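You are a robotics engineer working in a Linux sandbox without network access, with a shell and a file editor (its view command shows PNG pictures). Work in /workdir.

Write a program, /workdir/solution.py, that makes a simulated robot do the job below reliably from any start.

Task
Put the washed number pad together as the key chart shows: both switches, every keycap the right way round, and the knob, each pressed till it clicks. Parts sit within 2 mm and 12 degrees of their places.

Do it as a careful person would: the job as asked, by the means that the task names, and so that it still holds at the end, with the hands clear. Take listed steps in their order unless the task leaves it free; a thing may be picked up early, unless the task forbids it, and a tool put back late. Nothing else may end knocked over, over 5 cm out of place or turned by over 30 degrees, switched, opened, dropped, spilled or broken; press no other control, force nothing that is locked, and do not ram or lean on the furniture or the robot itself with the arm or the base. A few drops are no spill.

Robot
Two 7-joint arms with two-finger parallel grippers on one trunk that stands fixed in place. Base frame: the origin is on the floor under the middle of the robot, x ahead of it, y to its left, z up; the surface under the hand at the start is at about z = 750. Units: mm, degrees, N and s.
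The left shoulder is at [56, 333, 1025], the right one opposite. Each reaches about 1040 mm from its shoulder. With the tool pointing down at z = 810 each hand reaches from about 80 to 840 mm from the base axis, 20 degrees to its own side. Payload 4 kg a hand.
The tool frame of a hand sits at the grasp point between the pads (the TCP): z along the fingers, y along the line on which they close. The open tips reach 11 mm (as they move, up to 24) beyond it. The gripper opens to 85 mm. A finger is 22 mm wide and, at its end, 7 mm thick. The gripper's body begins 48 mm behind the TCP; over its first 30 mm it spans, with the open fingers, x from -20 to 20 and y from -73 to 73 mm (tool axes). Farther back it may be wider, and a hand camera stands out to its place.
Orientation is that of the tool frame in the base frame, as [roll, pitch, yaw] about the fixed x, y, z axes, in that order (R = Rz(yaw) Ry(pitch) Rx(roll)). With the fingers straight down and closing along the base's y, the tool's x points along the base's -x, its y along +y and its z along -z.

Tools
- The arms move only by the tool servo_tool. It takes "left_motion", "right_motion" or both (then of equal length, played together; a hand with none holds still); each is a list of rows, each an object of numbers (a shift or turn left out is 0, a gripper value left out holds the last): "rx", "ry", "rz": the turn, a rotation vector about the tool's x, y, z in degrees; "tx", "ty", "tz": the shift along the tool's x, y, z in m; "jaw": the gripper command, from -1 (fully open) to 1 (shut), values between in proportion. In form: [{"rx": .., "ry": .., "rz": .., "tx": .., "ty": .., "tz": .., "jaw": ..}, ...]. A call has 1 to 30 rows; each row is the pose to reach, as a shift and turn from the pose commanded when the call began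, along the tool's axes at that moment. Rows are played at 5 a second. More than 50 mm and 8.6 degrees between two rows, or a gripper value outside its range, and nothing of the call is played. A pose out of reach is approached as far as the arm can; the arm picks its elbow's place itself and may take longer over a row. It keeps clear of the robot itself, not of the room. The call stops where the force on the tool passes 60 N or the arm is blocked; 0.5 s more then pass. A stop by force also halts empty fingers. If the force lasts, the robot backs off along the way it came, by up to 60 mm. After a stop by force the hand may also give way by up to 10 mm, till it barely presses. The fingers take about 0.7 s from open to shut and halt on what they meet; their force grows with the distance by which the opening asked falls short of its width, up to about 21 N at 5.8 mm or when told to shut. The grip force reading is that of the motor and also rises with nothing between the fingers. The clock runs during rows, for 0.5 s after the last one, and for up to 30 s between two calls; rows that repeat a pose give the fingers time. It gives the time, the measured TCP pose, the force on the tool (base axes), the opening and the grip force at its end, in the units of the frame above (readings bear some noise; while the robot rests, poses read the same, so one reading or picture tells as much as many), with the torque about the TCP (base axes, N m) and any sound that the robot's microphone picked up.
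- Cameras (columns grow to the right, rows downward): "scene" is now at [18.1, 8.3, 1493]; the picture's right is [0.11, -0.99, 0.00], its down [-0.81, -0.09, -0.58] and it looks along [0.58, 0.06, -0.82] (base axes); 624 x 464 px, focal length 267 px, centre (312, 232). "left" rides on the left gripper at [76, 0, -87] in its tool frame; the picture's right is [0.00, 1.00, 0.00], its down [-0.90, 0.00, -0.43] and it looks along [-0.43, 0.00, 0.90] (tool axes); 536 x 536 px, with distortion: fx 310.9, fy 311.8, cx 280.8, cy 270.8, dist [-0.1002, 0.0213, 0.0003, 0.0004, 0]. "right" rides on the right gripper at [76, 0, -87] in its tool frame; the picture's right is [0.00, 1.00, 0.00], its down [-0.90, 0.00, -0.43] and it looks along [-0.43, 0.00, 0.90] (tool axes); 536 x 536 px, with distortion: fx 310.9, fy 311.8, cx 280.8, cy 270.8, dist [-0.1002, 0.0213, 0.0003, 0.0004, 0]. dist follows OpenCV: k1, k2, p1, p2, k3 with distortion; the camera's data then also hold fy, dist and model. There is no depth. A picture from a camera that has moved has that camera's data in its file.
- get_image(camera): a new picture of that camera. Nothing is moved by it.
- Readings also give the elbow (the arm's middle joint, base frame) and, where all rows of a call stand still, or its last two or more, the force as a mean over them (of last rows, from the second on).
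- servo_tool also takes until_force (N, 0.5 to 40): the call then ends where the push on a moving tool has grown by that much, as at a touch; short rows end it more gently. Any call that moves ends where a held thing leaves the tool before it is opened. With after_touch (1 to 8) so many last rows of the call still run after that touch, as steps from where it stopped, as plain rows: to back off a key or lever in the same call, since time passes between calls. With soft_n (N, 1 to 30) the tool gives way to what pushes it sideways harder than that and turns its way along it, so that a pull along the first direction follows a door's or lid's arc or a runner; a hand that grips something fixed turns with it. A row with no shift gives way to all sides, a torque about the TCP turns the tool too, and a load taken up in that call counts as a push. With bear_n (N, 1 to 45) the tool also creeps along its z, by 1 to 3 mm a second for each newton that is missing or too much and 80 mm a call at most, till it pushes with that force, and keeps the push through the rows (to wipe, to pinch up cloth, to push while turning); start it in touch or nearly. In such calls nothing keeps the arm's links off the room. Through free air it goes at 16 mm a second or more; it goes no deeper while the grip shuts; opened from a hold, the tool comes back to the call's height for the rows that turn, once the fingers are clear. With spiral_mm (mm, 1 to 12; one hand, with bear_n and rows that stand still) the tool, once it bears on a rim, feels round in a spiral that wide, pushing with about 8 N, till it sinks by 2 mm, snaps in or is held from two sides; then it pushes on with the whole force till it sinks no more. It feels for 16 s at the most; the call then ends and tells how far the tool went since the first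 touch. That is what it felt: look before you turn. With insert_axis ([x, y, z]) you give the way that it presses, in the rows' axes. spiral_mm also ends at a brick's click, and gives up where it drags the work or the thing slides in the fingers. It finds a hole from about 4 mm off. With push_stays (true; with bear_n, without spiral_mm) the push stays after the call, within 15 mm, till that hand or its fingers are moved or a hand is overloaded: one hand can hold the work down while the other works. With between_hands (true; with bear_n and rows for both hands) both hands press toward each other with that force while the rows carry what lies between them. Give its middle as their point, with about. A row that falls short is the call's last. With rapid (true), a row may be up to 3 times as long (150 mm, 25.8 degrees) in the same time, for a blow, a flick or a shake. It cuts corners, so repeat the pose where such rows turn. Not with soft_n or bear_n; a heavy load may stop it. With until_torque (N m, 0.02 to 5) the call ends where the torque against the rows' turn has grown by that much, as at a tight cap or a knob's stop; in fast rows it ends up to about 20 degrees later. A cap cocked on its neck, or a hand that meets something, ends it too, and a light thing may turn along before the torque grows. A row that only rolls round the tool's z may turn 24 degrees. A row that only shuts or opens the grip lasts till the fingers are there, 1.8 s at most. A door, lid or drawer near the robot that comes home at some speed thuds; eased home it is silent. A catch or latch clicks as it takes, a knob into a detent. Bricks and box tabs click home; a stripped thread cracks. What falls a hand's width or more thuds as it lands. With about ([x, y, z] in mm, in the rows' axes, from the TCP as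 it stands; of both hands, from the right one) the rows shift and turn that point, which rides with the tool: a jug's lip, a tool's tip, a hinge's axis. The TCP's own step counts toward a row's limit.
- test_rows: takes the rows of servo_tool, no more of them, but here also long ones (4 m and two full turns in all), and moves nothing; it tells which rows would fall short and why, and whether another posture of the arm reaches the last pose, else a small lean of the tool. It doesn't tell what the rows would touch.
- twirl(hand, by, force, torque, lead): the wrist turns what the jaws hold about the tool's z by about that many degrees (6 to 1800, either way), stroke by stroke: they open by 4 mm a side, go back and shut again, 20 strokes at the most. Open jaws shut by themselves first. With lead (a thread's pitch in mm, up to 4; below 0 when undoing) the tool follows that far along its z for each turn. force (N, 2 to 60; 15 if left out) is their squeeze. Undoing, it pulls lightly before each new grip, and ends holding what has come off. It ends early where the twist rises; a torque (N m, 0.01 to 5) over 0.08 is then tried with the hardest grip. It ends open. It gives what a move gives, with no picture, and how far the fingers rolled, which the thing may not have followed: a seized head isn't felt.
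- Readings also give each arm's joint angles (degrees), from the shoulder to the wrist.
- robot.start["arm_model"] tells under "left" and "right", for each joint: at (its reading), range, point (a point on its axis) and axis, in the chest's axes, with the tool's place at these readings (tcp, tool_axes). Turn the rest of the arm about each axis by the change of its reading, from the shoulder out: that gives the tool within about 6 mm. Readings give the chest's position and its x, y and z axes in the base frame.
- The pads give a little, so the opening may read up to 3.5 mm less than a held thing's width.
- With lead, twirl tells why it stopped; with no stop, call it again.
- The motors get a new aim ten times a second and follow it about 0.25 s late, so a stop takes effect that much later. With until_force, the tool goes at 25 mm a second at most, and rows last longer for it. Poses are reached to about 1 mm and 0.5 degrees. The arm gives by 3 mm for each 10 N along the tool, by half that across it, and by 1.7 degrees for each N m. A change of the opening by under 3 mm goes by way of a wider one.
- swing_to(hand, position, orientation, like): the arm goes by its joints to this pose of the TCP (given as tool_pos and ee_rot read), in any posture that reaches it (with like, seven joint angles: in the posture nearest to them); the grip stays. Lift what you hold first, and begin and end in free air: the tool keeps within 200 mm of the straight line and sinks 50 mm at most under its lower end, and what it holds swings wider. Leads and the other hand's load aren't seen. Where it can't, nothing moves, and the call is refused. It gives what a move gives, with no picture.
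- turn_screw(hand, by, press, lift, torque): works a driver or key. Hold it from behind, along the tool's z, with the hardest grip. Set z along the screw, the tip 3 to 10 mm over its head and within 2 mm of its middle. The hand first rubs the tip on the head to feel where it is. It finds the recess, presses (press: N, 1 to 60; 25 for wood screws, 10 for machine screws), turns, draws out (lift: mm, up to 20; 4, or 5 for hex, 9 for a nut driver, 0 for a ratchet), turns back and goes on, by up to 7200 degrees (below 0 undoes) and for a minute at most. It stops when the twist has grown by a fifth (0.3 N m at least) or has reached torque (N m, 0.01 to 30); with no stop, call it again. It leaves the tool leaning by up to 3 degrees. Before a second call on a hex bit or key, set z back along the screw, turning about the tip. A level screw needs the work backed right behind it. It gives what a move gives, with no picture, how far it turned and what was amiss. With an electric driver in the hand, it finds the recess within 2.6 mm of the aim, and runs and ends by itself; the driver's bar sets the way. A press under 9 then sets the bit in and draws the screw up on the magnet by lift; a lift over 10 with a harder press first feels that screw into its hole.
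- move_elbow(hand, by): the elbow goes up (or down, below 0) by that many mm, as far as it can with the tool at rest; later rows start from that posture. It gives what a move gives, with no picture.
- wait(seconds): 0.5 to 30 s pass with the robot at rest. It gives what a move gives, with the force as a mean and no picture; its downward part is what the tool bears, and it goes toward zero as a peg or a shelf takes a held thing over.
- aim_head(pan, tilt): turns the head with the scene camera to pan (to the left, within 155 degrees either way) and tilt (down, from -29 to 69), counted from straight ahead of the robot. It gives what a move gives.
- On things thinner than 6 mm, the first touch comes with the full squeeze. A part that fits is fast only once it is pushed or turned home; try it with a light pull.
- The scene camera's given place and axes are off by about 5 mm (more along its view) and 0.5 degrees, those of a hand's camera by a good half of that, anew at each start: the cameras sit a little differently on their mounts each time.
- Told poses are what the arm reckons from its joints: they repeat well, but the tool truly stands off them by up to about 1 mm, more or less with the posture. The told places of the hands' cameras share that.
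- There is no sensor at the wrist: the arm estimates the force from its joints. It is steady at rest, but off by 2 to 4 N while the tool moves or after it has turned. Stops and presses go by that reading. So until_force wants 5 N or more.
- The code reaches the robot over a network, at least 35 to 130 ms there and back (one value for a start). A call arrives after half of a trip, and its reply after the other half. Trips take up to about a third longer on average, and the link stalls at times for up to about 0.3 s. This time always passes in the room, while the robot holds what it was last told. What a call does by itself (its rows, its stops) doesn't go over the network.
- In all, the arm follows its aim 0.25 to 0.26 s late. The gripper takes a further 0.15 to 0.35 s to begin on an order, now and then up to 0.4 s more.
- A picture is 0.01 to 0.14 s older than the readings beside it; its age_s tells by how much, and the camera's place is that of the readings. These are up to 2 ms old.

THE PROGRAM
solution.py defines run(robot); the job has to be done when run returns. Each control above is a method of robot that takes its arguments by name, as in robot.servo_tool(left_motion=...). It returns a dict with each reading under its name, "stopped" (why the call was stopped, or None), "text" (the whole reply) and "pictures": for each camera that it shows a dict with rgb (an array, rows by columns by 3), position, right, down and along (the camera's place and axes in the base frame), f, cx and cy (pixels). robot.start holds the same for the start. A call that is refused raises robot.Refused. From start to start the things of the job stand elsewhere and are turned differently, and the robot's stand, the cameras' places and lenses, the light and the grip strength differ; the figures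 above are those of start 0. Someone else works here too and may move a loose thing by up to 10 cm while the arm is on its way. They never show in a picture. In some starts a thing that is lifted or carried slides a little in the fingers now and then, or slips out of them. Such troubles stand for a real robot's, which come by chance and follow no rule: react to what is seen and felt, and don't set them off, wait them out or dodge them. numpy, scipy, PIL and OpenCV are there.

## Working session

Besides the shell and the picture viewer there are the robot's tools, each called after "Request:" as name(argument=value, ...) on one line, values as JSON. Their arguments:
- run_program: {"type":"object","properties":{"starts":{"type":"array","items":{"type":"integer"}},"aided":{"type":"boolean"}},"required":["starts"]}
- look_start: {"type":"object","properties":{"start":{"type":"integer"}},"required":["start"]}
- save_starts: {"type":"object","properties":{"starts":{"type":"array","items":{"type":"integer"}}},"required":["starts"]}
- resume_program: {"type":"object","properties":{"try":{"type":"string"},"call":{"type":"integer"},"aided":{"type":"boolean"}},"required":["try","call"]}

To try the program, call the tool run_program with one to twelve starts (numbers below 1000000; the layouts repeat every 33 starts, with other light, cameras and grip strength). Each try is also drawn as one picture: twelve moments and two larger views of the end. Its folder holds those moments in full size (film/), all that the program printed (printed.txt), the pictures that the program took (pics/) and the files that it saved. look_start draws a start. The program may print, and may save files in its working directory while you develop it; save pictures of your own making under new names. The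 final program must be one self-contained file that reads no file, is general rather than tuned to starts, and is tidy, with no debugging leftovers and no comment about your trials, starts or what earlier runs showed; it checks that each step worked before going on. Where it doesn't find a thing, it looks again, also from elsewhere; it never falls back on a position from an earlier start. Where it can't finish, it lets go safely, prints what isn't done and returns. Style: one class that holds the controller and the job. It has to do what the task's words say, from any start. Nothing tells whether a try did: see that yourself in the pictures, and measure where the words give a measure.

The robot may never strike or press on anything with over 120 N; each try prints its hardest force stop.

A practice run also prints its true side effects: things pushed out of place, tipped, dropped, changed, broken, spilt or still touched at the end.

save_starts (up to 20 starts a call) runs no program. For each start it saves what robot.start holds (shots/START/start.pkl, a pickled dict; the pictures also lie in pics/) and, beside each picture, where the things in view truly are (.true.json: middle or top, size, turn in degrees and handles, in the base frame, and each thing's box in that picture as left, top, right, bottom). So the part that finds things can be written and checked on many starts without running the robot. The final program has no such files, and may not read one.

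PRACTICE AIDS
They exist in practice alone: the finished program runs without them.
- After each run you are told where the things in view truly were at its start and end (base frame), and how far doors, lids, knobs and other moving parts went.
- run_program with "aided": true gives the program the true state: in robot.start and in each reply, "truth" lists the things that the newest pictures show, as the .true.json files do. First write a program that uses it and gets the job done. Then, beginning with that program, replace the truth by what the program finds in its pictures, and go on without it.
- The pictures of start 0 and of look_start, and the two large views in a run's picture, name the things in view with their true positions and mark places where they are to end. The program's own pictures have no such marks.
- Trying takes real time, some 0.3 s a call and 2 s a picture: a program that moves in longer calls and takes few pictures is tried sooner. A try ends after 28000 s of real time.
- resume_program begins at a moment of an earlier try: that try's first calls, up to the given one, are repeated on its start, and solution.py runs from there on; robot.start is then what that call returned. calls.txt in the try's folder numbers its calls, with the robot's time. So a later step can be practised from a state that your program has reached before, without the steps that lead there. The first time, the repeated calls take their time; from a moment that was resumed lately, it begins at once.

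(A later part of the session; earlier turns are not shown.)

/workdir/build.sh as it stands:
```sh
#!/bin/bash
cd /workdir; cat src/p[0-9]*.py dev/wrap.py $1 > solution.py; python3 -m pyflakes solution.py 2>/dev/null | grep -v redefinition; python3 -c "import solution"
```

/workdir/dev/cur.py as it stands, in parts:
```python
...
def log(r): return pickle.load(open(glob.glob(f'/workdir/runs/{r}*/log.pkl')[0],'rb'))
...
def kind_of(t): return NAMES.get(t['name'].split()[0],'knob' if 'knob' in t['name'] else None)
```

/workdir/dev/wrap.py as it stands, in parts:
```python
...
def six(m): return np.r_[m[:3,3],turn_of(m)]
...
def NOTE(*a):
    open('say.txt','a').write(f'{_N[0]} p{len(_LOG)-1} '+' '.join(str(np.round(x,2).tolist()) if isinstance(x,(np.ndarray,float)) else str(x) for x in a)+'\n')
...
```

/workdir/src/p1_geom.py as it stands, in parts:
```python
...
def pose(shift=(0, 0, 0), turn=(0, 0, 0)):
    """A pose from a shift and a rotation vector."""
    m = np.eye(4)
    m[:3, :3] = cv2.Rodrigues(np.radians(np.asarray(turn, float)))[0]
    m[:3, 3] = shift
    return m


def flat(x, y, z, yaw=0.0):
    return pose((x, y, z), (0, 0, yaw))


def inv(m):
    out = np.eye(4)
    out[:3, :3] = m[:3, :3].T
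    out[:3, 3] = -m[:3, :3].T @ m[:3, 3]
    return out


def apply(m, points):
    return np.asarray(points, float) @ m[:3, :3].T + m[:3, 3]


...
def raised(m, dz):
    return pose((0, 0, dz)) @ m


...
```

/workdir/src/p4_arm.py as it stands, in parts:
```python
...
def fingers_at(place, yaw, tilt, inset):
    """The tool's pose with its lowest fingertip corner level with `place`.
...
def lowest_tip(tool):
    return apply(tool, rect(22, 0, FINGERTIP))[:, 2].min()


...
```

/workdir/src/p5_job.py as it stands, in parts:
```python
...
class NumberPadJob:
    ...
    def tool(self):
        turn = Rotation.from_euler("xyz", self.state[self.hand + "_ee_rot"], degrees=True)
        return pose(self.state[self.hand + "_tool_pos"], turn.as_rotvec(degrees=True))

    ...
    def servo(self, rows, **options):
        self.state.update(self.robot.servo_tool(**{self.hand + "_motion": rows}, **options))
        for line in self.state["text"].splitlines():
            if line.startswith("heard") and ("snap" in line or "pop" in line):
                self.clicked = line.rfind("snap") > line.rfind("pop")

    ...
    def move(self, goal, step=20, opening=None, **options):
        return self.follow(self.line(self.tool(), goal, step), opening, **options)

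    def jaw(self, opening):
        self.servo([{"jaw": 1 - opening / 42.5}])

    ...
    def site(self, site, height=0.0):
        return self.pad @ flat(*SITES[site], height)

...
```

```bash
cd /workdir; cat > dev/brief.py <<'E'
import sys,re,glob
for d in sorted(glob.glob('/workdir/runs/'+sys.argv[1]+'*')):
    print('==',d)
    try: L=open(d+'/say.txt').read().split('\n')
    except OSError: continue
    blocks=[[]]
    for l in L:
        if re.match(r'\d+ p\d+ grip ',l): blocks.append([])
        blocks[-1].append(l)
    ok=[]
    for b in blocks:
        t='\n'.join(b)
        if ' grip ' in b[0] and len([l for l in b if l])<=8 and 'True' in [l for l in b if l][-1] and 'pop' not in t and t.count('pressed')==1 and 'SETBACK' not in t and 'thud' not in t:
            w=b[0].split(); ok.append(f'{w[3]}({w[4][0]}{w[0]})'); continue
        if ok: print('ok',*ok); ok=[]
        last=None
        for l in b:
            if l.split()[2:]!=last and ' mount ' not in l: print(l[:int(sys.argv[2]) if len(sys.argv)>2 else 170])
            last=l.split()[2:]
    if ok: print('ok',*ok)
E
python3 dev/brief.py 012_start2; python3 dev/brief.py 012_start14
```

```text
== /workdir/runs/012_start2
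22 p8 pad [636.48, -38.97, 768.21, 0.0, -0.0, -93.73] 0.1 1.0
22 p8 loose [('-', 670.0, 68.0, 170), ('3', 767.0, 55.0, 95), ('2', 626.0, 116.0, 157), ('6', 613.0, 71.0, -92), ('5', 759.0, -63.0, -172), (None, 820.0, 108.0, 0), (None
26 p10 grip switch right [659.35, -142.65, 781.6, -0.0, -0.0, -116.19] True 6.42 0.5
31 p10 shut [0.02, -0.29, -0.1, 0.1, 0.4, -0.09] 12.2
34 p11 held switch [-0.06, -1.07] 0.09 [-0.06, -0.81, -0.0, 1.68, -0.0, -0.0] 0.09 0.59 + [-0.0, 1.0, 0.0] 12.2
34 p11 pad [635.17, -38.93, 766.75, 0.0, -0.0, -93.62] 0.13 0.95
38 p11 in [-0.32, -0.9, -1.65, -0.0, 0.0, 0.12]
38 p11 release [-0.32, -0.9, -1.65, -0.0, 0.0, 0.12] 12.2
44 p11    > heard: snap [-0.7, 0.2, 1.6]
44 p11 pressed [1.2, -0.51, 1.15, 0.3, 0.3, -0.0] True
49 p12 SETBACK not where it was seen
ok 1(l387) 2(l408) 0(l430) 4(l452) 7(l473) 6(l495) .(l516) Num(l537) 8(l559) /(l581) +(l603) *(r626) 9(r647)
669 p207 grip - right [668.81, 68.41, 779.09, 5.57, -6.66, 79.72] True 15.12 0.18
674 p207 shut [-0.08, -0.5, -0.7, 0.27, -0.3, -0.24] 16.3
677 p208 held - [0.01, -1.11] 0.2 [-0.0, -1.27, 0.0, -0.75, -0.0, 0.0] 0.21 0.86 - [0.0, -1.5, 0.0] 16.3
677 p208 pad [635.03, -38.58, 766.58, -0.0, 0.0, -93.73] 0.23 0.71
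680 p208 release [0.52, 0.24, 14.43, -0.2, -0.3, -0.23] 16.3
682 p209 sits - 0.95 - [-0.0, -0.5, 0.0]
687 p209 pressed [1.74, -0.92, 1.54, 0.0, 0.2, 0.02] False
691 p209 pressed [1.81, -0.42, 1.73, 0.1, 0.4, 0.02] False
692 p209 SETBACK no click
695 p210 grip 5 right [757.5, -61.79, 779.09, 12.0, 0.84, -171.54] True 23.4 0.03
700 p210 shut [0.37, 0.07, 0.15, 0.21, -0.0, -0.04] 16.3
703 p211 held 5 [-0.08, -0.27] 0.13 [-0.22, -0.27, -0.0, 0.0, 1.22, -0.0] 0.13 0.8 5 [0.0, 0.0, 0.0] 16.3
703 p211 pad [635.13, -38.6, 767.26, -0.0, 0.0, -93.61] 0.21 0.59
706 p211 release [-0.21, 0.35, 14.04, -0.19, -0.0, 0.24] 16.3
708 p212 sits 5 0.9 5 [1.0, 0.5, 0.0]
713 p212 pressed [-0.45, 0.64, 2.01, -0.27, -0.1, 0.47] False
717 p212    > heard: snap [0.4, -0.4, 2.6]
717 p212 pressed [0.22, 0.71, 1.6, 0.0, 0.0, -0.02] True
722 p213 grip 3 left [764.73, 55.68, 779.12, 22.91, 0.91, -173.99] False 79.65 0.05
727 p213 shut [0.85, 0.33, -0.68, 0.24, -0.1, 0.23] 16.3
739 p215 grip 3 left [620.47, 69.26, 778.6, 0.0, 0.0, 85.03] True 5.25 0.17
744 p215 shut [-0.64, 0.03, -0.5, 0.4, 0.4, 0.13] 16.0
747 p216 held 3 [-0.21, -0.07] 0.34 [-0.6, -0.08, 0.0, 0.0, 2.39, 0.0] 0.42 0.86 3 [-0.5, -0.0, 0.0] 16.0
747 p216 pad [634.81, -39.08, 765.73, -0.0, 0.0, -93.69] 0.23 0.7
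750 p216 release [0.22, 0.11, 12.86, -0.19, 0.1, -0.21] 16.0
752 p217 sits 3 0.87 3 [-0.5, 0.0, 0.0]
757 p217    > heard: snap [0.5, 0.9, 2.4]
757 p217 pressed [0.69, 0.47, 0.24, -0.1, -0.0, 0.0] True
766 p220 Traceback (most recent call last):
  File "solution.py", line 1157, in run
    try: (EXPERIMENT(job) if 'EXPERIMENT' in globals() else job.run())
                                                            ~~~~~~~^^
  File "solution.py", line 1117, in run
    self.do_stage(steps)
  File "solution.py", line 1102, in do_stage
    self.mount_part(part, step[1])
  File "solution.py", line 1074, in mount_part
    part, grip = self.approach(part, site)
                 ~~~~~~~~~~~~~^^^^^^^^^^^^
  File "solution.py", line 932, in approach
    self.use(grips[0].hand)
  File "solution.py", line 738, in use
    self.park()
  File "solution.py", line 725, in park
    self.travel(home)
  File "solution.py", line 710, in travel
    return self.follow(poses + [goal], opening)
           ~~~~~~~~~~~^^^^^^^^^^^^^^^^^^^^^^^^^
  File "solution.py", line 670, in follow
    self.servo(rows, **options)
  File "solution.py", line 655, in servo
    self.state.update(self.robot.servo_tool(**{self.hand + "_motion": rows}, **options))
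                      ~~~~~~~~~~~~~~~~~~~~~^^^^^^^^^^^^^^^^^^^^^^^^^^^^^^^^^^^^^^^^^^^^
  File "solution.py", line 1142, in f
    if _N[0]>1100 or len(_LOG)>220 or _t.time()-_T0>1800: raise RuntimeError('practice cap')
                                                          ^^^^^^^^^^^^^^^^^^^^^^^^^^^^^^^^^^
RuntimeError: practice cap

766 p220 wall 1481.42

== /workdir/runs/012_start14
22 p8 pad [718.95, 54.06, 767.71, -0.0, 0.0, -85.7] 0.11 1.0
22 p8 loose [('0', 603.0, 48.0, 166), ('-', 730.0, 135.0, -52), ('1', 687.0, -80.0, -135), ('9', 591.0, -15.0, -178), (None, 700.0, 297.0, 0), (None, 934.0, 147.0, 0), (N
ok switch(l25)
48 p11 grip switch left [762.69, -62.02, 781.95, -29.96, 6.17, 154.15] True 29.56 0.09
53 p11 shut [-0.43, -0.05, -0.12, -0.36, 0.1, 0.39] 13.6
56 p12 held switch [-0.16, -0.13] 0.17 [-0.17, 1.1, -0.0, 7.68, 0.0, 0.0] 0.21 0.53 + [2.5, 0.0, 60.0] 13.6
56 p12 pad [719.42, 54.09, 766.0, -0.0, 0.0, -85.63] 0.19 0.42
60 p12 in [0.23, 0.27, -0.38, 0.3, -0.0, -0.17]
61 p12    > the left tool went since the first touch: [0.7, -0.2, -1.1] heard: snap stopped in row 3 (left hand): it sank and bears again, or is held from two sides; the 
61 p12 release [0.66, 1.99, -4.26, 1.6, -0.64, -0.24] 13.3
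ok 0(l67) .(l89) 4(l111) 2(l132) 3(l155) 8(l177) 9(l198) 7(l220) /(l242)
263 p40 grip * left [575.01, -69.11, 779.09, -7.38, 5.59, 105.53] True 16.41 0.26
268 p40 shut [-0.68, 0.96, -0.2, -0.28, 0.2, -0.17] 16.8
271 p41 held * [0.17, 1.36] 0.28 [0.18, 0.3, 0.0, -7.39, 0.0, 0.0] 0.4 0.89 * [-0.0, 1.5, 0.0] 16.3
271 p41 pad [721.83, 53.07, 767.2, -0.0, 0.0, -86.49] 0.15 0.52
274 p41 release [0.1, -0.27, 14.41, 0.1, -0.1, -0.43] 16.3
276 p42 sits * 0.93 * [-0.0, -0.5, 0.0]
281 p42 pressed [0.02, 0.23, 1.51, -0.1, 0.2, -0.01] False
285 p42    > heard: snap [-2.6, 0.5, 2.1]
285 p42 pressed [0.43, 0.25, 1.47, -0.21, 0.1, 0.09] True
ok 1(l288) +(l310)
332 p49 grip Enter right [611.26, -328.29, 779.09, 9.8, 3.53, -140.14] True 13.77 0.08
337 p49 shut [0.53, 0.28, -0.34, 0.16, -0.2, 0.27] 16.3
340 p50 held Enter [-0.07, -0.32] 0.26 [-0.07, -0.44, 0.0, -1.08, 0.0, 0.0] 0.23 0.89 Enter [-0.0, -0.5, 0.0] 16.3
340 p50 pad [721.21, 53.22, 766.86, -0.0, 0.0, -86.63] 0.11 0.9
343 p50 release [0.65, 0.17, 13.24, 0.0, -0.4, -0.23] 16.3
345 p51 sits Enter 0.85 Enter [0.0, 0.0, 0.0]
350 p51 pressed [0.23, -0.22, -0.72, 0.19, 0.1, 0.08] False
354 p51    > heard: snap [-1.0, 0.4, 1.6]
354 p51 pressed [-1.22, -0.29, 0.29, 0.2, -0.2, -0.02] True
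359 p52 grip - left [728.76, 134.97, 779.12, 18.52, 6.43, -140.7] True 20.52 0.26
364 p52 shut [0.01, -0.28, 0.02, 0.01, 0.0, -0.4] 16.8
367 p53 held - [0.16, 0.05] 0.13 [0.15, -0.25, 0.0, -2.05, -0.0, -0.0] 0.15 0.95 - [0.5, -0.0, 0.0] 16.8
367 p53 pad [721.24, 53.21, 766.46, -0.0, 0.0, -86.68] 0.19 0.47
370 p53 release [0.03, 0.16, 14.53, -0.2, -0.39, 0.18] 16.8
372 p54 sits - 0.93 - [0.5, 0.0, -10.0]
377 p54    > heard: snap [-2.1, -0.6, 2.2]
377 p54 pressed [-0.23, -0.49, 0.41, -0.28, 0.1, -0.06] True
378 p54    > heard: pop, pop [-0.5, -0.5, 0.8]
381 p54    > heard: snap [-2.7, 0.7, 2.5]
381 p54 pressed [-0.18, 0.92, 0.63, -0.04, 0.3, 0.13] True
385 p55 grip 6 left [788.85, 132.53, 779.12, -22.47, 1.55, 170.71] True 56.84 0.03
390 p55 shut [0.26, 0.5, -0.12, -0.11, 0.1, 0.02] 16.8
393 p56 held 6 [0.2, -0.2] 0.26 [0.21, -1.7, 0.0, -9.77, 0.0, 0.0] 0.47 0.86 6 [-0.0, -0.5, 0.0] 16.8
393 p56 pad [721.48, 53.23, 766.54, -0.0, 0.0, -86.65] 0.13 0.69
396 p56 release [0.37, 0.01, 15.36, 0.2, 0.29, 0.03] 16.8
398 p57 sits 6 0.91 6 [0.5, -1.0, 0.0]
403 p57 pressed [0.31, 0.46, 0.44, 0.12, 0.2, -0.06] False
407 p57    > heard: snap, pop, pop [-0.1, -0.2, 2.0]
407 p57 pressed [0.44, 0.17, 0.79, 0.09, 0.2, 0.04] False
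408 p57 SETBACK no click
411 p58 grip Num left [797.91, 200.59, 779.09, -11.84, 1.06, 169.33] False 75.87 0.03
416 p58 shut [0.42, -0.32, 0.96, 0.25, -0.1, -0.37] 16.8
424 p59 grip Num left [769.18, 171.1, 779.12, -12.17, 11.55, 92.43] True 25.59 0.25
429 p59 shut [0.32, -0.31, -0.72, 0.02, 0.1, -0.09] 16.8
432 p60 held Num [-0.28, -0.09] 0.16 [-0.3, -0.92, 0.0, -5.61, 0.0, -0.0] 0.2 0.87 Num [-0.5, 0.0, 0.0] 16.3
432 p60 pad [721.53, 52.79, 766.27, -0.0, 0.0, -86.57] 0.15 0.47
435 p60 release [0.03, 0.16, 13.72, -0.1, -0.48, 0.45] 16.3
437 p61 sits Num 0.94 Num [-0.5, 0.0, 0.0]
442 p61    > heard: snap [1.6, 0.1, 0.1]
442 p61 pressed [-0.16, 0.79, 0.12, -0.03, 0.1, 0.1] True
443 p61 SETBACK out of reach
616 p130 SETBACK not found
732 p178 grip knob left [698.77, 291.87, 779.12, -20.05, 4.73, 152.27] True 21.76 0.17
737 p178 shut [-0.27, 0.72, 0.36, -0.38, 0.0, -0.07] 18.9
740 p179 held knob [0.32, 0.24] 0.4 [0.48, -0.65, 0.0, -5.43, 0.11, 0.0] 0.39 0.51 Num [2.0, 0.5, -120.0] 18.9
740 p179 pad [721.6, 52.94, 766.8, -0.0, 0.0, -86.59] 0.12 0.19
743 p180 pad [722.58, 52.93, 767.14, 0.0, -0.0, -86.49] 0.07 1.0
745 p181 held knob [0.31, 0.42] 0.36 [0.34, -0.12, 0.0, -3.44, 0.57, -0.0] 0.34 0.49 Num [1.5, 0.0, -120.0] 18.9
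745 p181 pad [722.25, 52.43, 767.77, 0.0, -0.0, -86.27] 0.11 0.19
748 p182 pad [722.2, 52.98, 766.84, 0.0, 0.0, -86.55] 0.07 1.0
750 p183 held knob [0.35, 0.4] 0.35 [0.43, 0.01, 0.0, -2.86, 0.32, 0.0] 0.34 0.49 Num [2.0, 0.5, -120.0] 18.9
750 p183 pad [721.79, 52.55, 766.69, 0.0, -0.0, -86.31] 0.1 0.19
753 p184 pad [722.5, 52.7, 767.01, 0.0, 0.0, -86.6] 0.08 1.0
760 p185 grip knob left [698.84, 149.58, 779.12, -20.04, 4.74, 152.24] True 21.76 0.11
765 p185 shut [0.52, 0.93, -1.6, 0.03, 0.2, -0.1] 18.9
768 p186 held knob [0.32, 0.35] 0.23 [0.4, 0.3, 0.0, -0.07, -0.15, 0.0] 0.23 0.61 Num [3.0, 3.0, 140.0] 18.9
768 p186 pad [722.04, 52.4, 767.79, 0.0, -0.0, -86.28] 0.1 0.19
771 p187 pad [722.16, 52.78, 766.87, 0.0, -0.0, -86.6] 0.07 1.0
773 p188 held knob [0.4, 0.3] 0.27 [0.71, 0.14, 0.0, -0.76, -1.6, 0.0] 0.27 0.62 Num [3.0, 3.0, 140.0] 18.9
773 p188 pad [721.74, 52.89, 767.21, 0.0, -0.0, -86.29] 0.12 0.2
776 p189 pad [722.19, 53.2, 766.91, 0.0, 0.0, -86.51] 0.08 1.0
778 p190 held knob [0.33, 0.35] 0.22 [0.43, 0.33, 0.0, 0.13, -0.18, -0.0] 0.22 0.61 Num [3.0, 3.0, 140.0] 18.9
778 p190 pad [721.79, 52.76, 766.85, 0.0, -0.0, -86.27] 0.12 0.19
781 p191 pad [722.19, 52.93, 767.23, 0.0, 0.0, -86.59] 0.08 1.0
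788 p192 grip knob left [698.69, 150.46, 779.12, -20.05, 4.74, 152.26] True 21.74 0.1
793 p192 shut [-0.15, -0.18, -1.05, 0.1, -0.2, 0.01] 18.9
796 p193 held knob [0.29, 0.33] 0.24 [0.51, 0.06, 0.0, -1.5, -1.25, 0.0] 0.27 0.58 Num [3.0, 3.0, 140.0] 18.9
796 p193 pad [721.55, 52.59, 767.0, 0.0, -0.0, -86.24] 0.09 0.2
799 p194 pad [722.33, 52.8, 767.54, 0.0, 0.0, -86.58] 0.07 1.0
801 p195 held knob [0.3, 0.29] 0.25 [0.49, -0.03, 0.0, -1.59, -0.95, 0.0] 0.27 0.59 Num [3.0, 3.0, 140.0] 18.9
801 p195 pad [721.61, 52.65, 766.36, 0.0, -0.0, -86.52] 0.12 0.19
804 p196 pad [722.2, 52.83, 766.86, 0.0, 0.0, -86.58] 0.08 1.0
806 p197 held knob [0.3, 0.29] 0.24 [0.48, 0.06, 0.0, -1.1, -0.82, 0.0] 0.26 0.6 Num [3.0, 3.0, 150.0] 18.9
806 p197 pad [721.97, 52.65, 767.53, 0.0, -0.0, -86.42] 0.13 0.19
809 p198 pad [722.23, 53.12, 766.87, 0.0, 0.0, -86.54] 0.08 1.0
816 p199 grip knob left [698.96, 150.19, 779.12, -20.05, 4.73, 152.31] True 21.73 0.14
821 p199 shut [0.88, 0.43, -0.57, 0.31, 0.1, -0.04] 18.9
824 p200 held knob [0.38, 0.41] 0.31 [0.58, -0.23, 0.0, -3.72, -0.76, 0.0] 0.28 0.52 Num [3.0, 3.0, 140.0] 18.9
824 p200 pad [721.54, 52.62, 766.33, 0.0, -0.0, -86.35] 0.12 0.19
827 p201 pad [722.29, 52.75, 767.12, 0.0, 0.0, -86.53] 0.08 1.0
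829 p202 held knob [0.37, 0.38] 0.31 [0.56, -0.44, 0.0, -4.57, -0.57, 0.0] 0.34 0.51 Num [3.0, 3.0, 140.0] 18.9
829 p202 pad [721.98, 52.32, 767.12, 0.0, -0.0, -86.33] 0.12 0.19
832 p203 pad [722.29, 52.97, 766.95, 0.0, -0.0, -86.56] 0.08 1.0
834 p204 held knob [0.42, 0.36] 0.53 [0.38, -0.65, 0.0, -6.78, 1.28, 0.0] 0.4 0.48 Num [2.5, 0.5, -120.0] 18.9
834 p204 pad [722.05, 52.59, 767.33, 0.0, -0.0, -86.42] 0.13 0.19
837 p205 pad [722.4, 52.91, 767.18, 0.0, 0.0, -86.56] 0.08 1.0
844 p206 grip knob left [698.88, 150.35, 779.12, -20.05, 4.73, 152.29] True 21.75 0.12
849 p206 shut [0.84, 0.17, -0.58, -0.26, 0.1, 0.23] 18.9
852 p207 held knob [0.38, 0.42] 0.28 [0.73, 0.28, 0.0, -1.28, -1.83, 0.0] 0.26 0.54 Num [3.0, 3.0, 140.0] 18.9
852 p207 pad [721.86, 52.47, 767.06, 0.0, -0.0, -86.28] 0.1 0.19
855 p208 pad [722.41, 53.03, 766.9, 0.0, 0.0, -86.49] 0.08 1.0
857 p209 held knob [0.38, 0.41] 0.27 [0.65, 0.03, 0.0, -2.39, -1.43, 0.0] 0.3 0.54 Num [3.0, 3.0, 140.0] 18.9
857 p209 pad [722.19, 52.77, 767.04, 0.0, -0.0, -86.37] 0.09 0.19
860 p210 pad [722.31, 53.11, 767.03, 0.0, 0.0, -86.53] 0.08 1.0
862 p211 held knob [0.37, 0.4] 0.27 [0.53, -0.07, 0.0, -2.74, -0.62, 0.0] 0.31 0.54 Num [3.0, 3.0, 140.0] 18.9
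862 p211 pad [721.86, 52.42, 767.56, 0.0, -0.0, -86.45] 0.14 0.19
865 p212 pad [722.14, 52.89, 767.06, 0.0, 0.0, -86.53] 0.08 1.0
872 p213 grip knob left [698.85, 150.56, 779.12, -20.05, 4.73, 152.31] True 21.73 0.1
877 p213 shut [0.27, 0.07, -0.22, 0.01, 0.3, -0.03] 18.9
880 p214 held knob [0.19, 0.17] 0.23 [0.31, 0.22, -0.0, 0.35, -0.65, -0.0] 0.23 0.63 Num [3.0, 3.0, 150.0] 18.9
880 p214 pad [721.88, 52.58, 767.03, 0.0, -0.0, -86.32] 0.11 0.19
883 p215 pad [722.39, 52.84, 767.54, 0.0, 0.0, -86.56] 0.07 1.0
885 p216 held knob [0.2, 0.14] 0.28 [0.5, -0.0, 0.0, -0.68, -1.8, 0.0] 0.26 0.61 Num [2.5, 3.0, 140.0] 18.9
885 p216 pad [722.11, 52.69, 767.36, 0.0, -0.0, -86.37] 0.13 0.19
888 p217 pad [722.22, 52.7, 767.15, 0.0, 0.0, -86.64] 0.08 1.0
890 p218 held knob [0.3, 0.12] 0.4 [0.69, -0.9, 0.0, -6.46, -1.53, 0.0] 0.4 0.47 Num [2.5, 0.0, -120.0] 18.9
890 p218 pad [721.98, 52.69, 767.07, 0.0, -0.0, -86.53] 0.15 0.19
893 p219 pad [722.19, 53.05, 767.38, 0.0, 0.0, -86.54] 0.07 1.0
900 p220 grip knob left [696.99, 152.11, 779.12, -20.05, 4.73, 152.31] True 21.76 0.13
900 p220 Traceback (most recent call last):
  File "solution.py", line 1157, in run
    try: (EXPERIMENT(job) if 'EXPERIMENT' in globals() else job.run())
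                                                            ~~~~~~~^^
  File "solution.py", line 1117, in run
    self.do_stage(steps)
  File "solution.py", line 1102, in do_stage
    self.mount_part(part, step[1])
  File "solution.py", line 1076, in mount_part
    held = self.pick(part, grip)
  File "solution.py", line 955, in pick
    self.move(raised(grip.tool, 16), opening=grip.width + 9)
    ~~~~~~~~~^^^^^^^^^^^^^^^^^^^^^^^^^^^^^^^^^^^^^^^^^^^^^^^
  File "solution.py", line 684, in move
    return self.follow(self.line(self.tool(), goal, step), opening, **options)
           ~~~~~~~~~~~^^^^^^^^^^^^^^^^^^^^^^^^^^^^^^^^^^^^^^^^^^^^^^^^^^^^^^^^
  File "solution.py", line 670, in follow
    self.servo(rows, **options)
  File "solution.py", line 655, in servo
    self.state.update(self.robot.servo_tool(**{self.hand + "_motion": rows}, **options))
                      ~~~~~~~~~~~~~~~~~~~~~^^^^^^^^^^^^^^^^^^^^^^^^^^^^^^^^^^^^^^^^^^^^
  File "solution.py", line 1142, in f
    if _N[0]>1100 or len(_LOG)>220 or _t.time()-_T0>1800: raise RuntimeError('practice cap')
                                                          ^^^^^^^^^^^^^^^^^^^^^^^^^^^^^^^^^^
RuntimeError: practice cap

900 p220 wall 1780.34
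```

```bash
cd /workdir; awk '($1>=24&&$1<=42)||($1>=309&&$1<=323)||($1>=400&&$1<=424)||($1>=643)' runs/012_start0/moves.txt | cut -d'[' -f1-4 | cut -c1-120
```

```text
25 47.6 right [533.3, -84.7, 797.5] [179.9, -0.1, -178.6] F[-0.3, 0.2, -0.4] w24.4 
26 48.4 right [534.1, -84.8, 788.8] [179.9, -0.1, -178.6] F[-0.7, 1.0, -0.6] w24.4 
27 49.2 right [533.0, -84.6, 784.1] [179.9, -0.2, -178.6] F[0.0, 0.3, 1.9] w24.4 
28 50.0 right [533.1, -85.2, 782.2] [-179.5, 0.3, -178.6] F[0.2, -0.1, 1.1] w24.4 
29 51.4 right [534.1, -85.0, 782.2] [-179.5, 0.3, -178.6] F[0.9, 0.9, 1.3] w11.8 
30 52.7 right [534.6, -85.1, 820.1] [-179.6, 0.3, -178.7] F[0.8, 0.7, -1.9] w11.8 
31 54.9 right [610.1, 77.5, 823.3] [179.9, -0.2, -176.8] F[-1.3, -0.4, 0.4] w11.8 
33 56.4 right [611.1, 75.2, 807.9] [179.8, 0.0, -177.3] F[0.8, 0.8, 1.1] w11.8 
34 57.2 right [609.8, 75.8, 801.5] [-179.9, 0.2, -177.8] F[0.6, 0.6, 0.7] w11.8 
35 58.0 right [609.6, 74.6, 798.4] [-179.9, 0.2, -177.3] F[0.2, 0.2, 0.7] w11.8 
36 59.0 right [610.8, 75.8, 797.7] [-180.0, -0.2, -177.3] F[1.0, 0.6, 2.2] w11.8 
37 68.2 right [606.6, 75.3, 793.9] [-178.6, -1.1, -177.6] F[0.7, 0.3, 0.3] w11.5 
38 69.5 right [606.5, 75.9, 794.3] [-178.7, -1.1, -177.6] F[-0.7, 1.8, -0.8] w14.8 
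39 70.7 right [606.5, 75.0, 809.8] [-178.7, -0.9, -177.7] F[-0.1, 0.3, -1.0] w15.2 
40 71.9 right [606.5, 74.9, 809.9] [-178.7, -0.9, -177.7] F[-0.3, -0.1, -1.0] w0.0 
41 73.0 right [606.2, 75.4, 820.7] [-178.7, -0.9, -177.7] F[0.1, 2.1, -0.3] w0.0 
42 75.8 right [641.9, -42.1, 826.6] [179.9, -0.3, 108.5] F[-1.1, -0.1, -1.7] w28.9 
309 390.4 left [608.5, 75.9, 814.3] [179.8, 0.4, 2.9] F[-1.4, -0.4, 0.0] w16.3 
310 391.2 left [608.4, 75.1, 811.9] [-179.8, -0.3, 2.9] F[-1.4, -1.2, 0.6] w16.3 
311 392.0 left [608.8, 75.9, 808.2] [-179.8, -0.3, 2.9] F[-0.1, -0.6, 1.1] w16.3 
312 393.2 left [608.6, 75.8, 807.8] [-179.7, 0.3, 2.9] F[-0.1, -1.3, 0.7] w22.6 
314 394.2 left [608.7, 76.0, 815.8] [-179.7, 0.2, 2.9] F[-0.9, -2.1, -0.7] w22.6 
315 395.4 left [608.6, 75.8, 815.9] [-179.7, 0.2, 2.9] F[-0.7, -2.0, -0.8] w0.0 
316 396.2 left [609.0, 75.6, 815.5] [179.7, -0.2, 2.9] F[-0.5, -1.6, -0.7] w0.0 
317 397.1 left [609.0, 74.4, 811.1] [179.7, -0.2, 2.9] F[0.1, -0.6, 0.8] w0.0 
318 399.2 left [609.0, 74.4, 808.3] [-179.9, 0.1, 2.9] F[-1.3, 0.7, 0.1] w0.0 
319 400.0 left [609.0, 76.1, 820.5] [-179.9, 0.1, 2.9] F[-1.5, -0.2, -1.0] w0.0 
320 400.8 left [608.6, 74.9, 814.4] [-179.9, 0.2, 2.9] F[-1.0, -0.1, 0.1] w0.0 
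321 401.7 left [608.4, 74.9, 812.0] [180.0, -0.3, 2.9] F[0.1, 0.8, -0.9] w0.0 
322 404.0 left [609.4, 75.2, 808.3] [-179.9, 0.0, 2.9] F[-1.6, 0.8, 1.5] w0.0 
323 404.8 left [608.0, 75.4, 819.8] [-179.9, 0.0, 2.9] F[0.6, -1.5, 0.0] w0.0 
400 496.5 left [571.4, 55.0, 816.7] [179.9, 8.1, 92.9] F[-0.1, -1.1, -1.4] w16.3 
401 497.3 left [571.9, 54.3, 812.5] [179.9, 8.1, 92.8] F[0.5, -0.5, -1.5] w16.3 
402 498.1 left [572.0, 54.4, 809.2] [-179.6, 8.0, 93.4] F[1.4, -0.9, -1.4] w16.3 
403 499.3 left [572.1, 54.4, 809.2] [-179.6, 8.0, 93.4] F[0.9, -0.8, -1.5] w22.6 
405 500.3 left [571.9, 54.6, 818.4] [-179.7, 8.0, 93.4] F[0.5, -0.2, -1.2] w22.6 
406 501.5 left [571.9, 54.6, 818.4] [-179.7, 8.0, 93.4] F[0.0, -0.1, -1.6] w0.0 
407 502.3 left [571.1, 52.7, 815.3] [179.9, 8.1, 93.4] F[0.7, -1.4, -1.1] w0.0 
408 503.1 left [572.5, 52.4, 814.6] [179.8, 8.1, 93.4] F[1.5, -1.1, -0.9] w0.0 
409 505.4 left [573.3, 52.7, 807.4] [179.7, 7.5, 93.5] F[0.1, 0.1, 2.6] w0.0 
410 506.2 left [569.8, 51.7, 821.3] [-179.6, 8.1, 93.1] F[-1.4, 0.5, -0.1] w0.0 
411 507.0 left [572.6, 52.3, 816.1] [-179.8, 8.2, 93.1] F[1.0, -1.3, -1.0] w0.0 
412 507.8 left [571.6, 52.0, 813.9] [-179.9, 8.2, 93.5] F[-1.8, 0.1, 0.3] w0.0 
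413 510.3 left [572.6, 53.2, 807.2] [179.5, 7.6, 93.6] F[0.9, 1.0, 2.7] w0.0 
414 511.1 left [570.3, 50.9, 821.2] [-179.8, 8.0, 93.1] F[1.8, -0.8, -0.5] w0.0 
415 512.5 left [570.7, 51.5, 821.1] [-179.7, 8.0, 93.2] F[2.0, 0.4, -0.5] w10.0 
416 516.2 left [399.3, 561.0, 1059.0] [179.9, 0.1, -10.1] F[-0.7, -0.3, 0.8] w10.0 
417 519.4 right [769.2, -398.8, 824.1] [-180.0, -8.0, 4.6] F[0.7, 0.6, -1.4] w31.8 
419 521.0 right [769.0, -398.8, 823.7] [179.9, -8.0, 4.7] F[0.0, 0.9, 0.0] w42.2 
420 522.3 right [769.0, -398.8, 823.7] [179.9, -8.0, 4.7] F[-0.3, 1.1, -0.5] w52.2 
421 523.7 right [769.0, -398.8, 823.7] [179.9, -8.0, 4.7] F[-0.7, 1.0, -0.7] w62.2 
422 529.3 right [688.7, 153.8, 859.6] [-179.6, -24.4, 28.9] F[1.3, -0.2, -0.4] w59.9 
423 530.4 right [700.2, 167.0, 818.8] [-179.9, -24.8, 29.5] F[0.6, 0.5, 0.3] w59.9 
643 857.4 left [639.1, 21.1, 808.8] [179.7, 0.3, -147.0] F[1.7, -0.7, -0.4] w18.9 
644 858.2 left [637.9, 21.3, 806.6] [-179.9, -0.1, -147.0] F[2.1, 1.2, -0.3] w18.9 
645 859.6 left [638.5, 21.3, 799.4] [180.0, -0.2, -147.0] F[-0.6, 0.2, 2.1] w18.9 
646 861.0 left [639.4, 21.5, 799.3] [180.0, -0.2, -147.0] F[2.3, -0.2, -0.5] w24.8 
647 861.9 left [638.8, 21.0, 815.6] [180.0, -0.2, -147.0] F[2.1, -0.4, -0.3] w24.8 
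648 863.5 left [638.8, 20.7, 815.8] [180.0, -0.1, -147.0] F[2.3, -0.4, 0.2] w0.0 
649 864.3 left [638.9, 20.6, 814.8] [180.0, -0.2, -147.0] F[3.1, 0.2, 0.4] w0.0 
650 865.1 left [638.5, 21.5, 811.2] [-179.7, 0.2, -147.0] F[1.7, 0.8, -0.4] w0.0 
651 867.2 left [638.8, 21.3, 807.9] [179.7, 0.2, -147.0] F[-0.1, 0.3, 1.7] w0.0 
652 868.0 left [637.9, 21.4, 820.3] [-179.9, -0.1, -147.0] F[0.1, -1.4, -1.2] w0.0 
653 869.2 left [638.1, 21.5, 820.4] [-179.9, -0.1, -147.0] F[0.5, -1.3, -1.1] w10.0 
654 873.7 left [399.6, 559.8, 1059.6] [179.9, -0.1, -10.0] F[-2.1, -1.5, 0.2] w10.0 
```

```bash
cd /workdir/dev; cat > t20.py <<'E'
from cur import *
L=log(sys.argv[1])
for i in eval(sys.argv[2]):
    T=L[i]['truth'] or []
    pad=L[i]['pad']
    o=[]
    for t in T:
        c=np.array(t['centre'],float); q=apply(inv(pad),c)
        if abs(q[0])<50 and abs(q[1])<72: o.append(f"{kind_of(t) or t['name'][:8]}:{c[2]:.1f}")
    print(i,L[i]['tag'],*o)
print(L[i]['truth'][0])
E
python3 t20.py 012_start14 "[50,51,53,54,56,57,60,61,179,180]"; python3 t20.py 012_start0 "[10,12,14,15,47,48,50,59,60,160]"; ls ../runs/012_start14; awk '($1>=371&&$1<=383)||($1>=397&&$1<=409)' ../runs/012_start14/moves.txt | cut -d'[' -f1-4 | cut -c1-120
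```

```text
50 340 number p:763.0 switch:769.0 switch:769.0 /:778.0 *:778.0 7:778.0 8:778.0 9:778.0 +:778.0 4:778.0 1:778.0 2:778.0 3:778.0 Enter:794.0
51 345 number p:763.0 switch:769.0 switch:769.0 /:778.0 *:778.0 7:778.0 8:778.0 9:778.0 +:778.0 4:778.0 1:778.0 2:778.0 3:778.0 Enter:779.0
53 367 number p:763.0 switch:769.0 /:778.0 *:778.0 -:793.0 7:778.0 8:778.0 9:778.0 +:778.0 4:778.0 1:778.0 2:778.0 3:778.0
54 372 number p:763.0 switch:769.0 /:778.0 *:778.0 -:779.0 7:778.0 8:778.0 9:778.0 +:778.0 4:778.0 1:778.0 2:778.0 3:778.0
56 393 number p:763.0 switch:769.0 /:778.0 *:777.0 -:778.0 7:778.0 8:778.0 9:778.0 +:778.0 4:778.0 6:793.0 1:778.0 2:778.0 3:778.0
57 398 number p:763.0 switch:769.0 /:778.0 *:777.0 -:778.0 7:778.0 8:778.0 9:778.0 +:778.0 4:778.0 6:779.0 1:778.0 2:778.0 3:778.0 Enter:778.0
60 432 number p:763.0 switch:769.0 Num:795.0 /:778.0 *:777.0 -:778.0 7:778.0 8:778.0 9:777.0 +:777.0 4:778.0 6:778.0 1:778.0 2:778.0 3:778.0
61 437 number p:763.0 switch:769.0 Num:779.0 /:778.0 *:777.0 -:778.0 7:778.0 8:778.0 9:777.0 +:777.0 4:778.0 6:778.0 1:778.0 2:778.0 3:778.0
179 740 number p:763.0 /:778.0 *:777.0 -:778.0 7:778.0 8:778.0 9:777.0 +:777.0 4:778.0 6:778.0 1:778.0 2:778.0 3:778.0 Enter:778.0 0:778.0
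180 743 number p:763.0 Num:778.0 /:778.0 *:777.0 -:778.0 7:778.0 8:778.0 9:777.0 +:777.0 4:778.0 6:778.0 1:778.0 2:778.0 3:778.0 Enter:778.0
{'name': 'number pad', 'centre': [721.0, 53.0, 763.0], 'size': [92.0, 136.0, 26.0], 'yaw': -87.0, 'tilt': 0, 'foot_top_z': [750.0, 776.0]}
10 32 number p:763.0 switch:799.0
12 51 number p:763.0 switch:796.0 switch:769.0
14 73 number p:763.0 switch:769.0 switch:769.0 4:792.0
15 78 number p:763.0 switch:769.0 switch:769.0 4:779.0
47 308 number p:763.0 switch:769.0 Num:794.0 /:778.0 *:778.0 -:778.0 7:778.0 9:778.0 4:778.0 6:778.0 1:778.0 2:778.0
48 313 number p:763.0 switch:769.0 Num:779.0 /:778.0 *:778.0 -:778.0 7:778.0 9:778.0 4:778.0 6:778.0 1:778.0 2:778.0
50 334 number p:763.0 switch:769.0 Num:779.0 /:778.0 *:778.0 -:778.0 7:778.0 9:778.0 4:778.0 6:778.0 1:778.0 2:778.0 3:794.0
59 399 number p:763.0 switch:769.0 Num:779.0 /:778.0 *:778.0 -:778.0 7:778.0 8:778.0 9:778.0 4:778.0 5:794.0 6:778.0 1:778.0 2:778.0 3:778.0
60 404 number p:763.0 switch:769.0 Num:779.0 /:778.0 *:778.0 -:778.0 7:778.0 8:778.0 9:778.0 4:778.0 5:779.0 6:778.0 1:778.0 2:778.0 3:778.0
160 641 number p:763.0 Num:779.0 /:778.0 *:778.0 -:778.0 7:778.0 8:778.0 9:778.0 4:778.0 5:777.0 6:778.0 1:778.0 2:778.0 3:778.0 Enter:778.0
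{'name': 'number pad', 'centre': [585.0, 45.0, 763.0], 'size': [92.0, 136.0, 26.0], 'yaw': -87.0, 'tilt': 0, 'foot_top_z': [750.0, 776.0]}
calls.txt
film
film.png
log.pkl
moves.txt
pics
printed.txt
say.txt
solution.py
371 469.1 left [746.9, 26.4, 809.9] [179.5, -15.3, 3.6] F[0.4, 1.8, -0.2] w22.8 
373 470.0 left [746.5, 26.5, 818.6] [179.5, -15.3, 3.6] F[-0.5, 0.9, -0.4] w22.8 
374 471.2 left [746.5, 26.5, 818.5] [179.5, -15.3, 3.6] F[-0.5, 0.5, -0.2] w0.0 
375 472.1 left [749.3, 26.0, 816.5] [-179.6, -16.0, 3.4] F[-0.9, 2.0, 0.2] w0.0 
376 472.9 left [749.6, 26.3, 815.0] [179.8, -15.9, 3.5] F[0.2, 1.0, -0.5] w0.0 
377 475.1 left [749.1, 26.7, 808.6] [179.7, -16.1, 3.6] F[-2.1, -0.6, 2.2] w0.0 
378 475.9 left [749.1, 25.3, 823.0] [-179.6, -15.7, 3.4] F[-0.5, -0.5, 0.8] w0.0 
379 476.8 left [749.9, 27.0, 817.4] [179.7, -16.1, 3.6] F[0.9, -0.1, 0.6] w0.0 
380 477.6 left [748.7, 25.6, 813.4] [-179.7, -16.2, 3.4] F[-0.1, -0.8, 0.8] w0.0 
381 480.4 left [749.3, 25.3, 808.4] [180.0, -16.3, 3.4] F[-2.7, 0.7, 2.5] w0.0 
382 481.2 left [748.9, 28.3, 820.7] [-179.9, -15.7, 3.9] F[1.4, 0.8, -2.6] w0.0 
383 482.1 left [748.9, 27.3, 823.8] [-179.9, -15.8, 3.9] F[0.9, 1.4, 0.3] w0.0 
397 497.1 left [708.3, 42.8, 811.0] [-179.7, -15.2, 3.3] F[0.2, 0.9, -1.2] w22.8 
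399 498.0 left [709.2, 43.1, 817.9] [-179.7, -15.2, 3.3] F[2.1, 0.0, -1.1] w22.8 
400 499.2 left [709.3, 43.1, 817.8] [-179.7, -15.2, 3.3] F[1.3, -0.7, -0.9] w0.0 
401 500.1 left [709.6, 42.9, 817.2] [179.7, -15.6, 3.5] F[0.5, 0.0, -1.5] w0.0 
402 500.9 left [710.3, 42.7, 813.5] [-179.8, -16.2, 3.3] F[-0.1, 0.7, -2.3] w0.0 
403 502.9 left [710.8, 42.6, 808.8] [-179.9, -16.2, 3.4] F[1.5, 1.1, 0.3] w0.0 
404 503.9 left [710.0, 43.4, 822.2] [-179.9, -15.9, 3.0] F[-0.4, -1.1, 2.1] w0.0 
405 504.7 left [710.0, 43.2, 817.3] [179.7, -15.8, 3.5] F[-1.5, 0.4, 1.6] w0.0 
406 505.5 left [710.4, 42.7, 814.8] [-179.7, -15.9, 3.2] F[0.3, -0.5, 0.0] w0.0 
407 508.0 left [711.0, 42.9, 808.5] [-179.9, -16.2, 3.3] F[-0.1, -0.2, 2.0] w0.0 
408 508.8 left [710.4, 43.6, 820.4] [179.6, -16.0, 3.5] F[1.3, 0.5, -1.1] w0.0 
409 510.0 left [710.7, 43.6, 822.2] [179.6, -16.1, 3.5] F[0.8, 0.2, 0.3] w10.0 
```

```bash
cd /workdir/dev; cat > t21.py <<'E'
from cur import *
L=log('012_start0')
for i in (9,10,12,14,47,48,50,160):
    print(i,[ (t['name'],t['centre'],t['yaw'],t['tilt'],t['foot_top_z']) for t in L[i]['truth'] if kind_of(t) in('switch','Num') or (i>100 and kind_of(t)in '54')])
L=log('012_start14')
for i in (54,56,60):
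    print(i,[ (t['name'],t['centre'],t['yaw'],t['tilt'],t['foot_top_z']) for t in L[i]['truth'] if kind_of(t) in('*','9','+','8')])
E
python3 t21.py 2>&1 | cut -c1-330; grep -n "" ../runs/012_start14/calls.txt | sed -n '377,380p;407,409p' | cut -c1-300
```

```text
9 [('loose key switch', [642.0, -42.0, 758.0], -72.0, 0, [750.0, 765.0]), ('loose key switch', [536.0, -85.0, 758.0], -88.0, 0, [750.0, 765.0]), ('lock keycap', [629.0, 229.0, 755.0], 150.0, 0, [750.0, 760.0])]
10 [('loose key switch', [642.0, -42.0, 758.0], -72.0, 0, [750.0, 765.0]), ('loose key switch', [612.0, 78.0, 799.0], -87.0, 1, [791.0, 806.0]), ('lock keycap', [629.0, 229.0, 755.0], 150.0, 0, [750.0, 760.0])]
12 [('loose key switch', [545.0, 15.0, 796.0], -88.0, 0, [788.0, 803.0]), ('loose key switch', [608.0, 75.0, 769.0], -88.0, 0, [761.0, 776.0]), ('lock keycap', [629.0, 229.0, 755.0], 150.0, 0, [750.0, 760.0])]
14 [('loose key switch', [545.0, 14.0, 769.0], -87.0, 0, [761.0, 776.0]), ('loose key switch', [608.0, 75.0, 769.0], -88.0, 0, [761.0, 776.0]), ('lock keycap', [629.0, 229.0, 755.0], 150.0, 0, [750.0, 760.0])]
47 [('loose key switch', [608.0, 75.0, 769.0], -88.0, 0, [761.0, 776.0]), ('lock keycap', [608.0, 74.0, 794.0], -87.0, 2, [788.0, 799.0])]
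48 [('loose key switch', [608.0, 75.0, 769.0], -88.0, 0, [761.0, 776.0]), ('lock keycap', [608.0, 75.0, 779.0], -87.0, 0, [774.0, 784.0])]
50 [('loose key switch', [608.0, 75.0, 769.0], -88.0, 0, [761.0, 776.0]), ('lock keycap', [609.0, 75.0, 779.0], -88.0, 0, [774.0, 784.0])]
Traceback (most recent call last):
  File "/workdir/dev/t21.py", line 4, in <module>
    print(i,[ (t['name'],t['centre'],t['yaw'],t['tilt'],t['foot_top_z']) for t in L[i]['truth'] if kind_of(t) in('switch','Num') or (i>100 and kind_of(t)in '54')])
                                                                                                                                               ^^^^^^^^^^^^^^^^^
TypeError: 'in <string>' requires string as left operand, not NoneType
377:377 475.1 s servo_tool
378:378 475.9 s servo_tool
379:379 476.8 s servo_tool
380:380 477.6 s servo_tool
407:407 508.0 s servo_tool
408:408 508.8 s servo_tool
409:409 510.0 s servo_tool
```

```bash
cd /workdir/dev; cat > x1.py <<'E'
def zs(job,names):
    o=job.robot.get_image(camera=job.hand)
    NOTE('truth',*[f"{t['name'][:5]}:{t['centre'][2]:.0f}/{t['tilt']}" for t in o['truth']])
def creep(job,key,tilt,yaw,inset,fmax,step=1.0):
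    top=fingers_at(job.site(key,6+10.2)[:3,3],yaw,tilt,0)@pose((-np.sign(tilt)*inset,0,0))
    top=raised(top,job.site(key,16.2)[2,3]-lowest_tip(top))
    job.move(raised(top,14)); job.move(raised(top,7)); job.move(raised(top,4))
    job.clicked=False; out=[]
    for i in range(22):
        job.servo([{'tz':step/1000*np.cos(np.radians(tilt)),'tx':step/1000*np.sin(np.radians(tilt))}]*2)
        f=job.state[job.hand+'_wrist_force'][2]
        out.append(f"{(job.tool()-top)[2,3]:.1f}:{f:.0f}"+('!' if 'snap' in job.state['text'] else '')+('P' if 'pop' in job.state['text'] else ''))
        if f>fmax or job.clicked: break
    NOTE('creep',key,tilt,six(inv(top)@job.tool())[:2],*out)
    job.move(raised(top,14))
def EXPERIMENT(job):
    job.hand='left'
    job.jaw(0)
    if job.tool()[0,3]<650:
        job.pad=flat(585.1,45.2,766.3,-86.95)
        creep(job,'5',0,93,0,30)
        creep(job,'Num',0,93,0,45)
    else:
        job.pad=flat(721.5,53.0,766.3,-86.6)
        creep(job,'9',-16,-176.6,11,30)
        creep(job,'+',-16,-176.6,11,30)
        creep(job,'*',-16,-176.6,11,30)
        creep(job,'8',-16,-176.6,11,40)
    job.move(raised(job.tool(),40),opening=60); zs(job,0)
E
cd ..; ./build.sh dev/x1.py
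```

```text
(no output)
```

Request:
resume_program(try="012_start0", call=415, aided=true)

```text
start 0: the program ran to its end; ended at 547 s after 32 calls; force stops 0; side effects: none; picture: runs/013_start0/film.png
truly, at the start (base frame, mm): number pad middle [585.0, 46.0, 763.0], turned -87.0 degrees; loose key switch middle [642.0, -42.0, 758.0], turned -72.0 degrees; loose key switch middle [536.0, -85.0, 758.0], turned -88.0 degrees; lock keycap middle [629.0, 229.0, 755.0], turned 150.0 degrees; divide keycap middle [647.0, 169.0, 755.0], turned -57.0 degrees; times keycap middle [436.0, -23.0, 755.0], turned 116.0 degrees; minus keycap middle [596.0, 181.0, 755.0], turned -80.0 degrees; seven keycap middle [420.0, 134.0, 755.0], turned -76.0 degrees; eight keycap middle [496.0, 291.0, 755.0], turned 84.0 degrees; nine keycap middle [486.0, -40.0, 755.0], turned -171.0 degrees; plus keycap middle [430.0, -165.0, 755.0], turned 18.0 degrees; four keycap middle [420.0, 195.0, 755.0], turned -82.0 degrees; five keycap middle [587.0, -58.0, 755.0], turned -79.0 degrees; six keycap middle [458.0, 168.0, 755.0], turned -165.0 degrees; one keycap middle [425.0, -71.0, 755.0], turned 49.0 degrees; two keycap middle [498.0, 167.0, 755.0], turned 53.0 degrees
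truly, at the end (base frame, mm): number pad middle [585.0, 45.0, 763.0], turned -87.0 degrees; lock keycap middle [609.0, 75.0, 778.0], turned -88.0 degrees; divide keycap middle [610.0, 56.0, 778.0], turned -93.0 degrees; times keycap middle [611.0, 37.0, 778.0], turned -88.0 degrees; minus keycap middle [612.0, 18.0, 778.0], turned -87.0 degrees; seven keycap middle [589.0, 74.0, 778.0], turned -88.0 degrees; eight keycap middle [590.0, 55.0, 778.0], turned -87.0 degrees; nine keycap middle [591.0, 36.0, 778.0], turned -88.0 degrees; plus keycap middle [430.0, -165.0, 755.0], turned 18.0 degrees; four keycap middle [570.0, 73.0, 778.0], turned -87.0 degrees; five keycap middle [571.0, 54.0, 778.0], turned -87.0 degrees; six keycap middle [572.0, 35.0, 778.0], turned -87.0 degrees; one keycap middle [551.0, 72.0, 778.0], turned -87.0 degrees; two keycap middle [552.0, 53.0, 778.0], turned -87.0 degrees; three keycap middle [553.0, 34.0, 778.0], turned -87.0 degrees; enter keycap middle [545.0, 14.0, 778.0], turned -87.0 degrees
```

Request:
resume_program(try="012_start14", call=408, aided=true)

```text
start 14: the program ran to its end; ended at 587 s after 78 calls; force stops 0; side effects: none; picture: runs/014_start14/film.png
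truly, at the start (base frame, mm): number pad middle [719.0, 54.0, 763.0], turned -86.0 degrees; loose key switch middle [766.0, -64.0, 758.0], turned 67.0 degrees; loose key switch middle [562.0, -143.0, 758.0], turned -23.0 degrees; lock keycap middle [797.0, 201.0, 755.0], turned 169.0 degrees; divide keycap middle [665.0, 246.0, 755.0], turned -107.0 degrees; times keycap middle [575.0, -69.0, 755.0], turned -164.0 degrees; seven keycap middle [620.0, 146.0, 755.0], turned 24.0 degrees; eight keycap middle [574.0, 167.0, 755.0], turned 14.0 degrees; nine keycap middle [591.0, -15.0, 755.0], turned -179.0 degrees; plus keycap middle [585.0, -205.0, 755.0], turned -142.0 degrees; four keycap middle [629.0, 206.0, 755.0], turned -85.0 degrees; five keycap middle [884.0, 85.0, 755.0], turned 48.0 degrees; one keycap middle [686.0, -80.0, 755.0], turned -135.0 degrees; two keycap middle [740.0, 203.0, 755.0], turned -155.0 degrees; three keycap middle [747.0, 275.0, 755.0], turned 12.0 degrees; enter keycap middle [611.0, -328.0, 755.0], turned -50.0 degrees
truly, at the end (base frame, mm): number pad middle [721.0, 53.0, 763.0], turned -87.0 degrees; loose key switch middle [745.0, 83.0, 769.0], turned 94.0 degrees; lock keycap middle [797.0, 201.0, 755.0], turned 169.0 degrees; divide keycap middle [746.0, 64.0, 778.0], turned -91.0 degrees; times keycap middle [747.0, 45.0, 778.0], turned -85.0 degrees; minus keycap middle [748.0, 26.0, 778.0], turned -92.0 degrees; seven keycap middle [726.0, 82.0, 778.0], turned -87.0 degrees; eight keycap middle [727.0, 63.0, 778.0], turned -85.0 degrees; nine keycap middle [728.0, 44.0, 778.0], turned -82.0 degrees; plus keycap middle [720.0, 24.0, 778.0], turned -91.0 degrees; four keycap middle [707.0, 81.0, 778.0], turned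 -86.0 degrees; five keycap middle [884.0, 85.0, 755.0], turned 48.0 degrees; six keycap middle [709.0, 43.0, 777.0], turned -88.0 degrees; one keycap middle [688.0, 80.0, 778.0], turned -86.0 degrees; two keycap middle [689.0, 61.0, 778.0], turned -90.0 degrees; three keycap middle [690.0, 42.0, 778.0], turned -86.0 degrees
```

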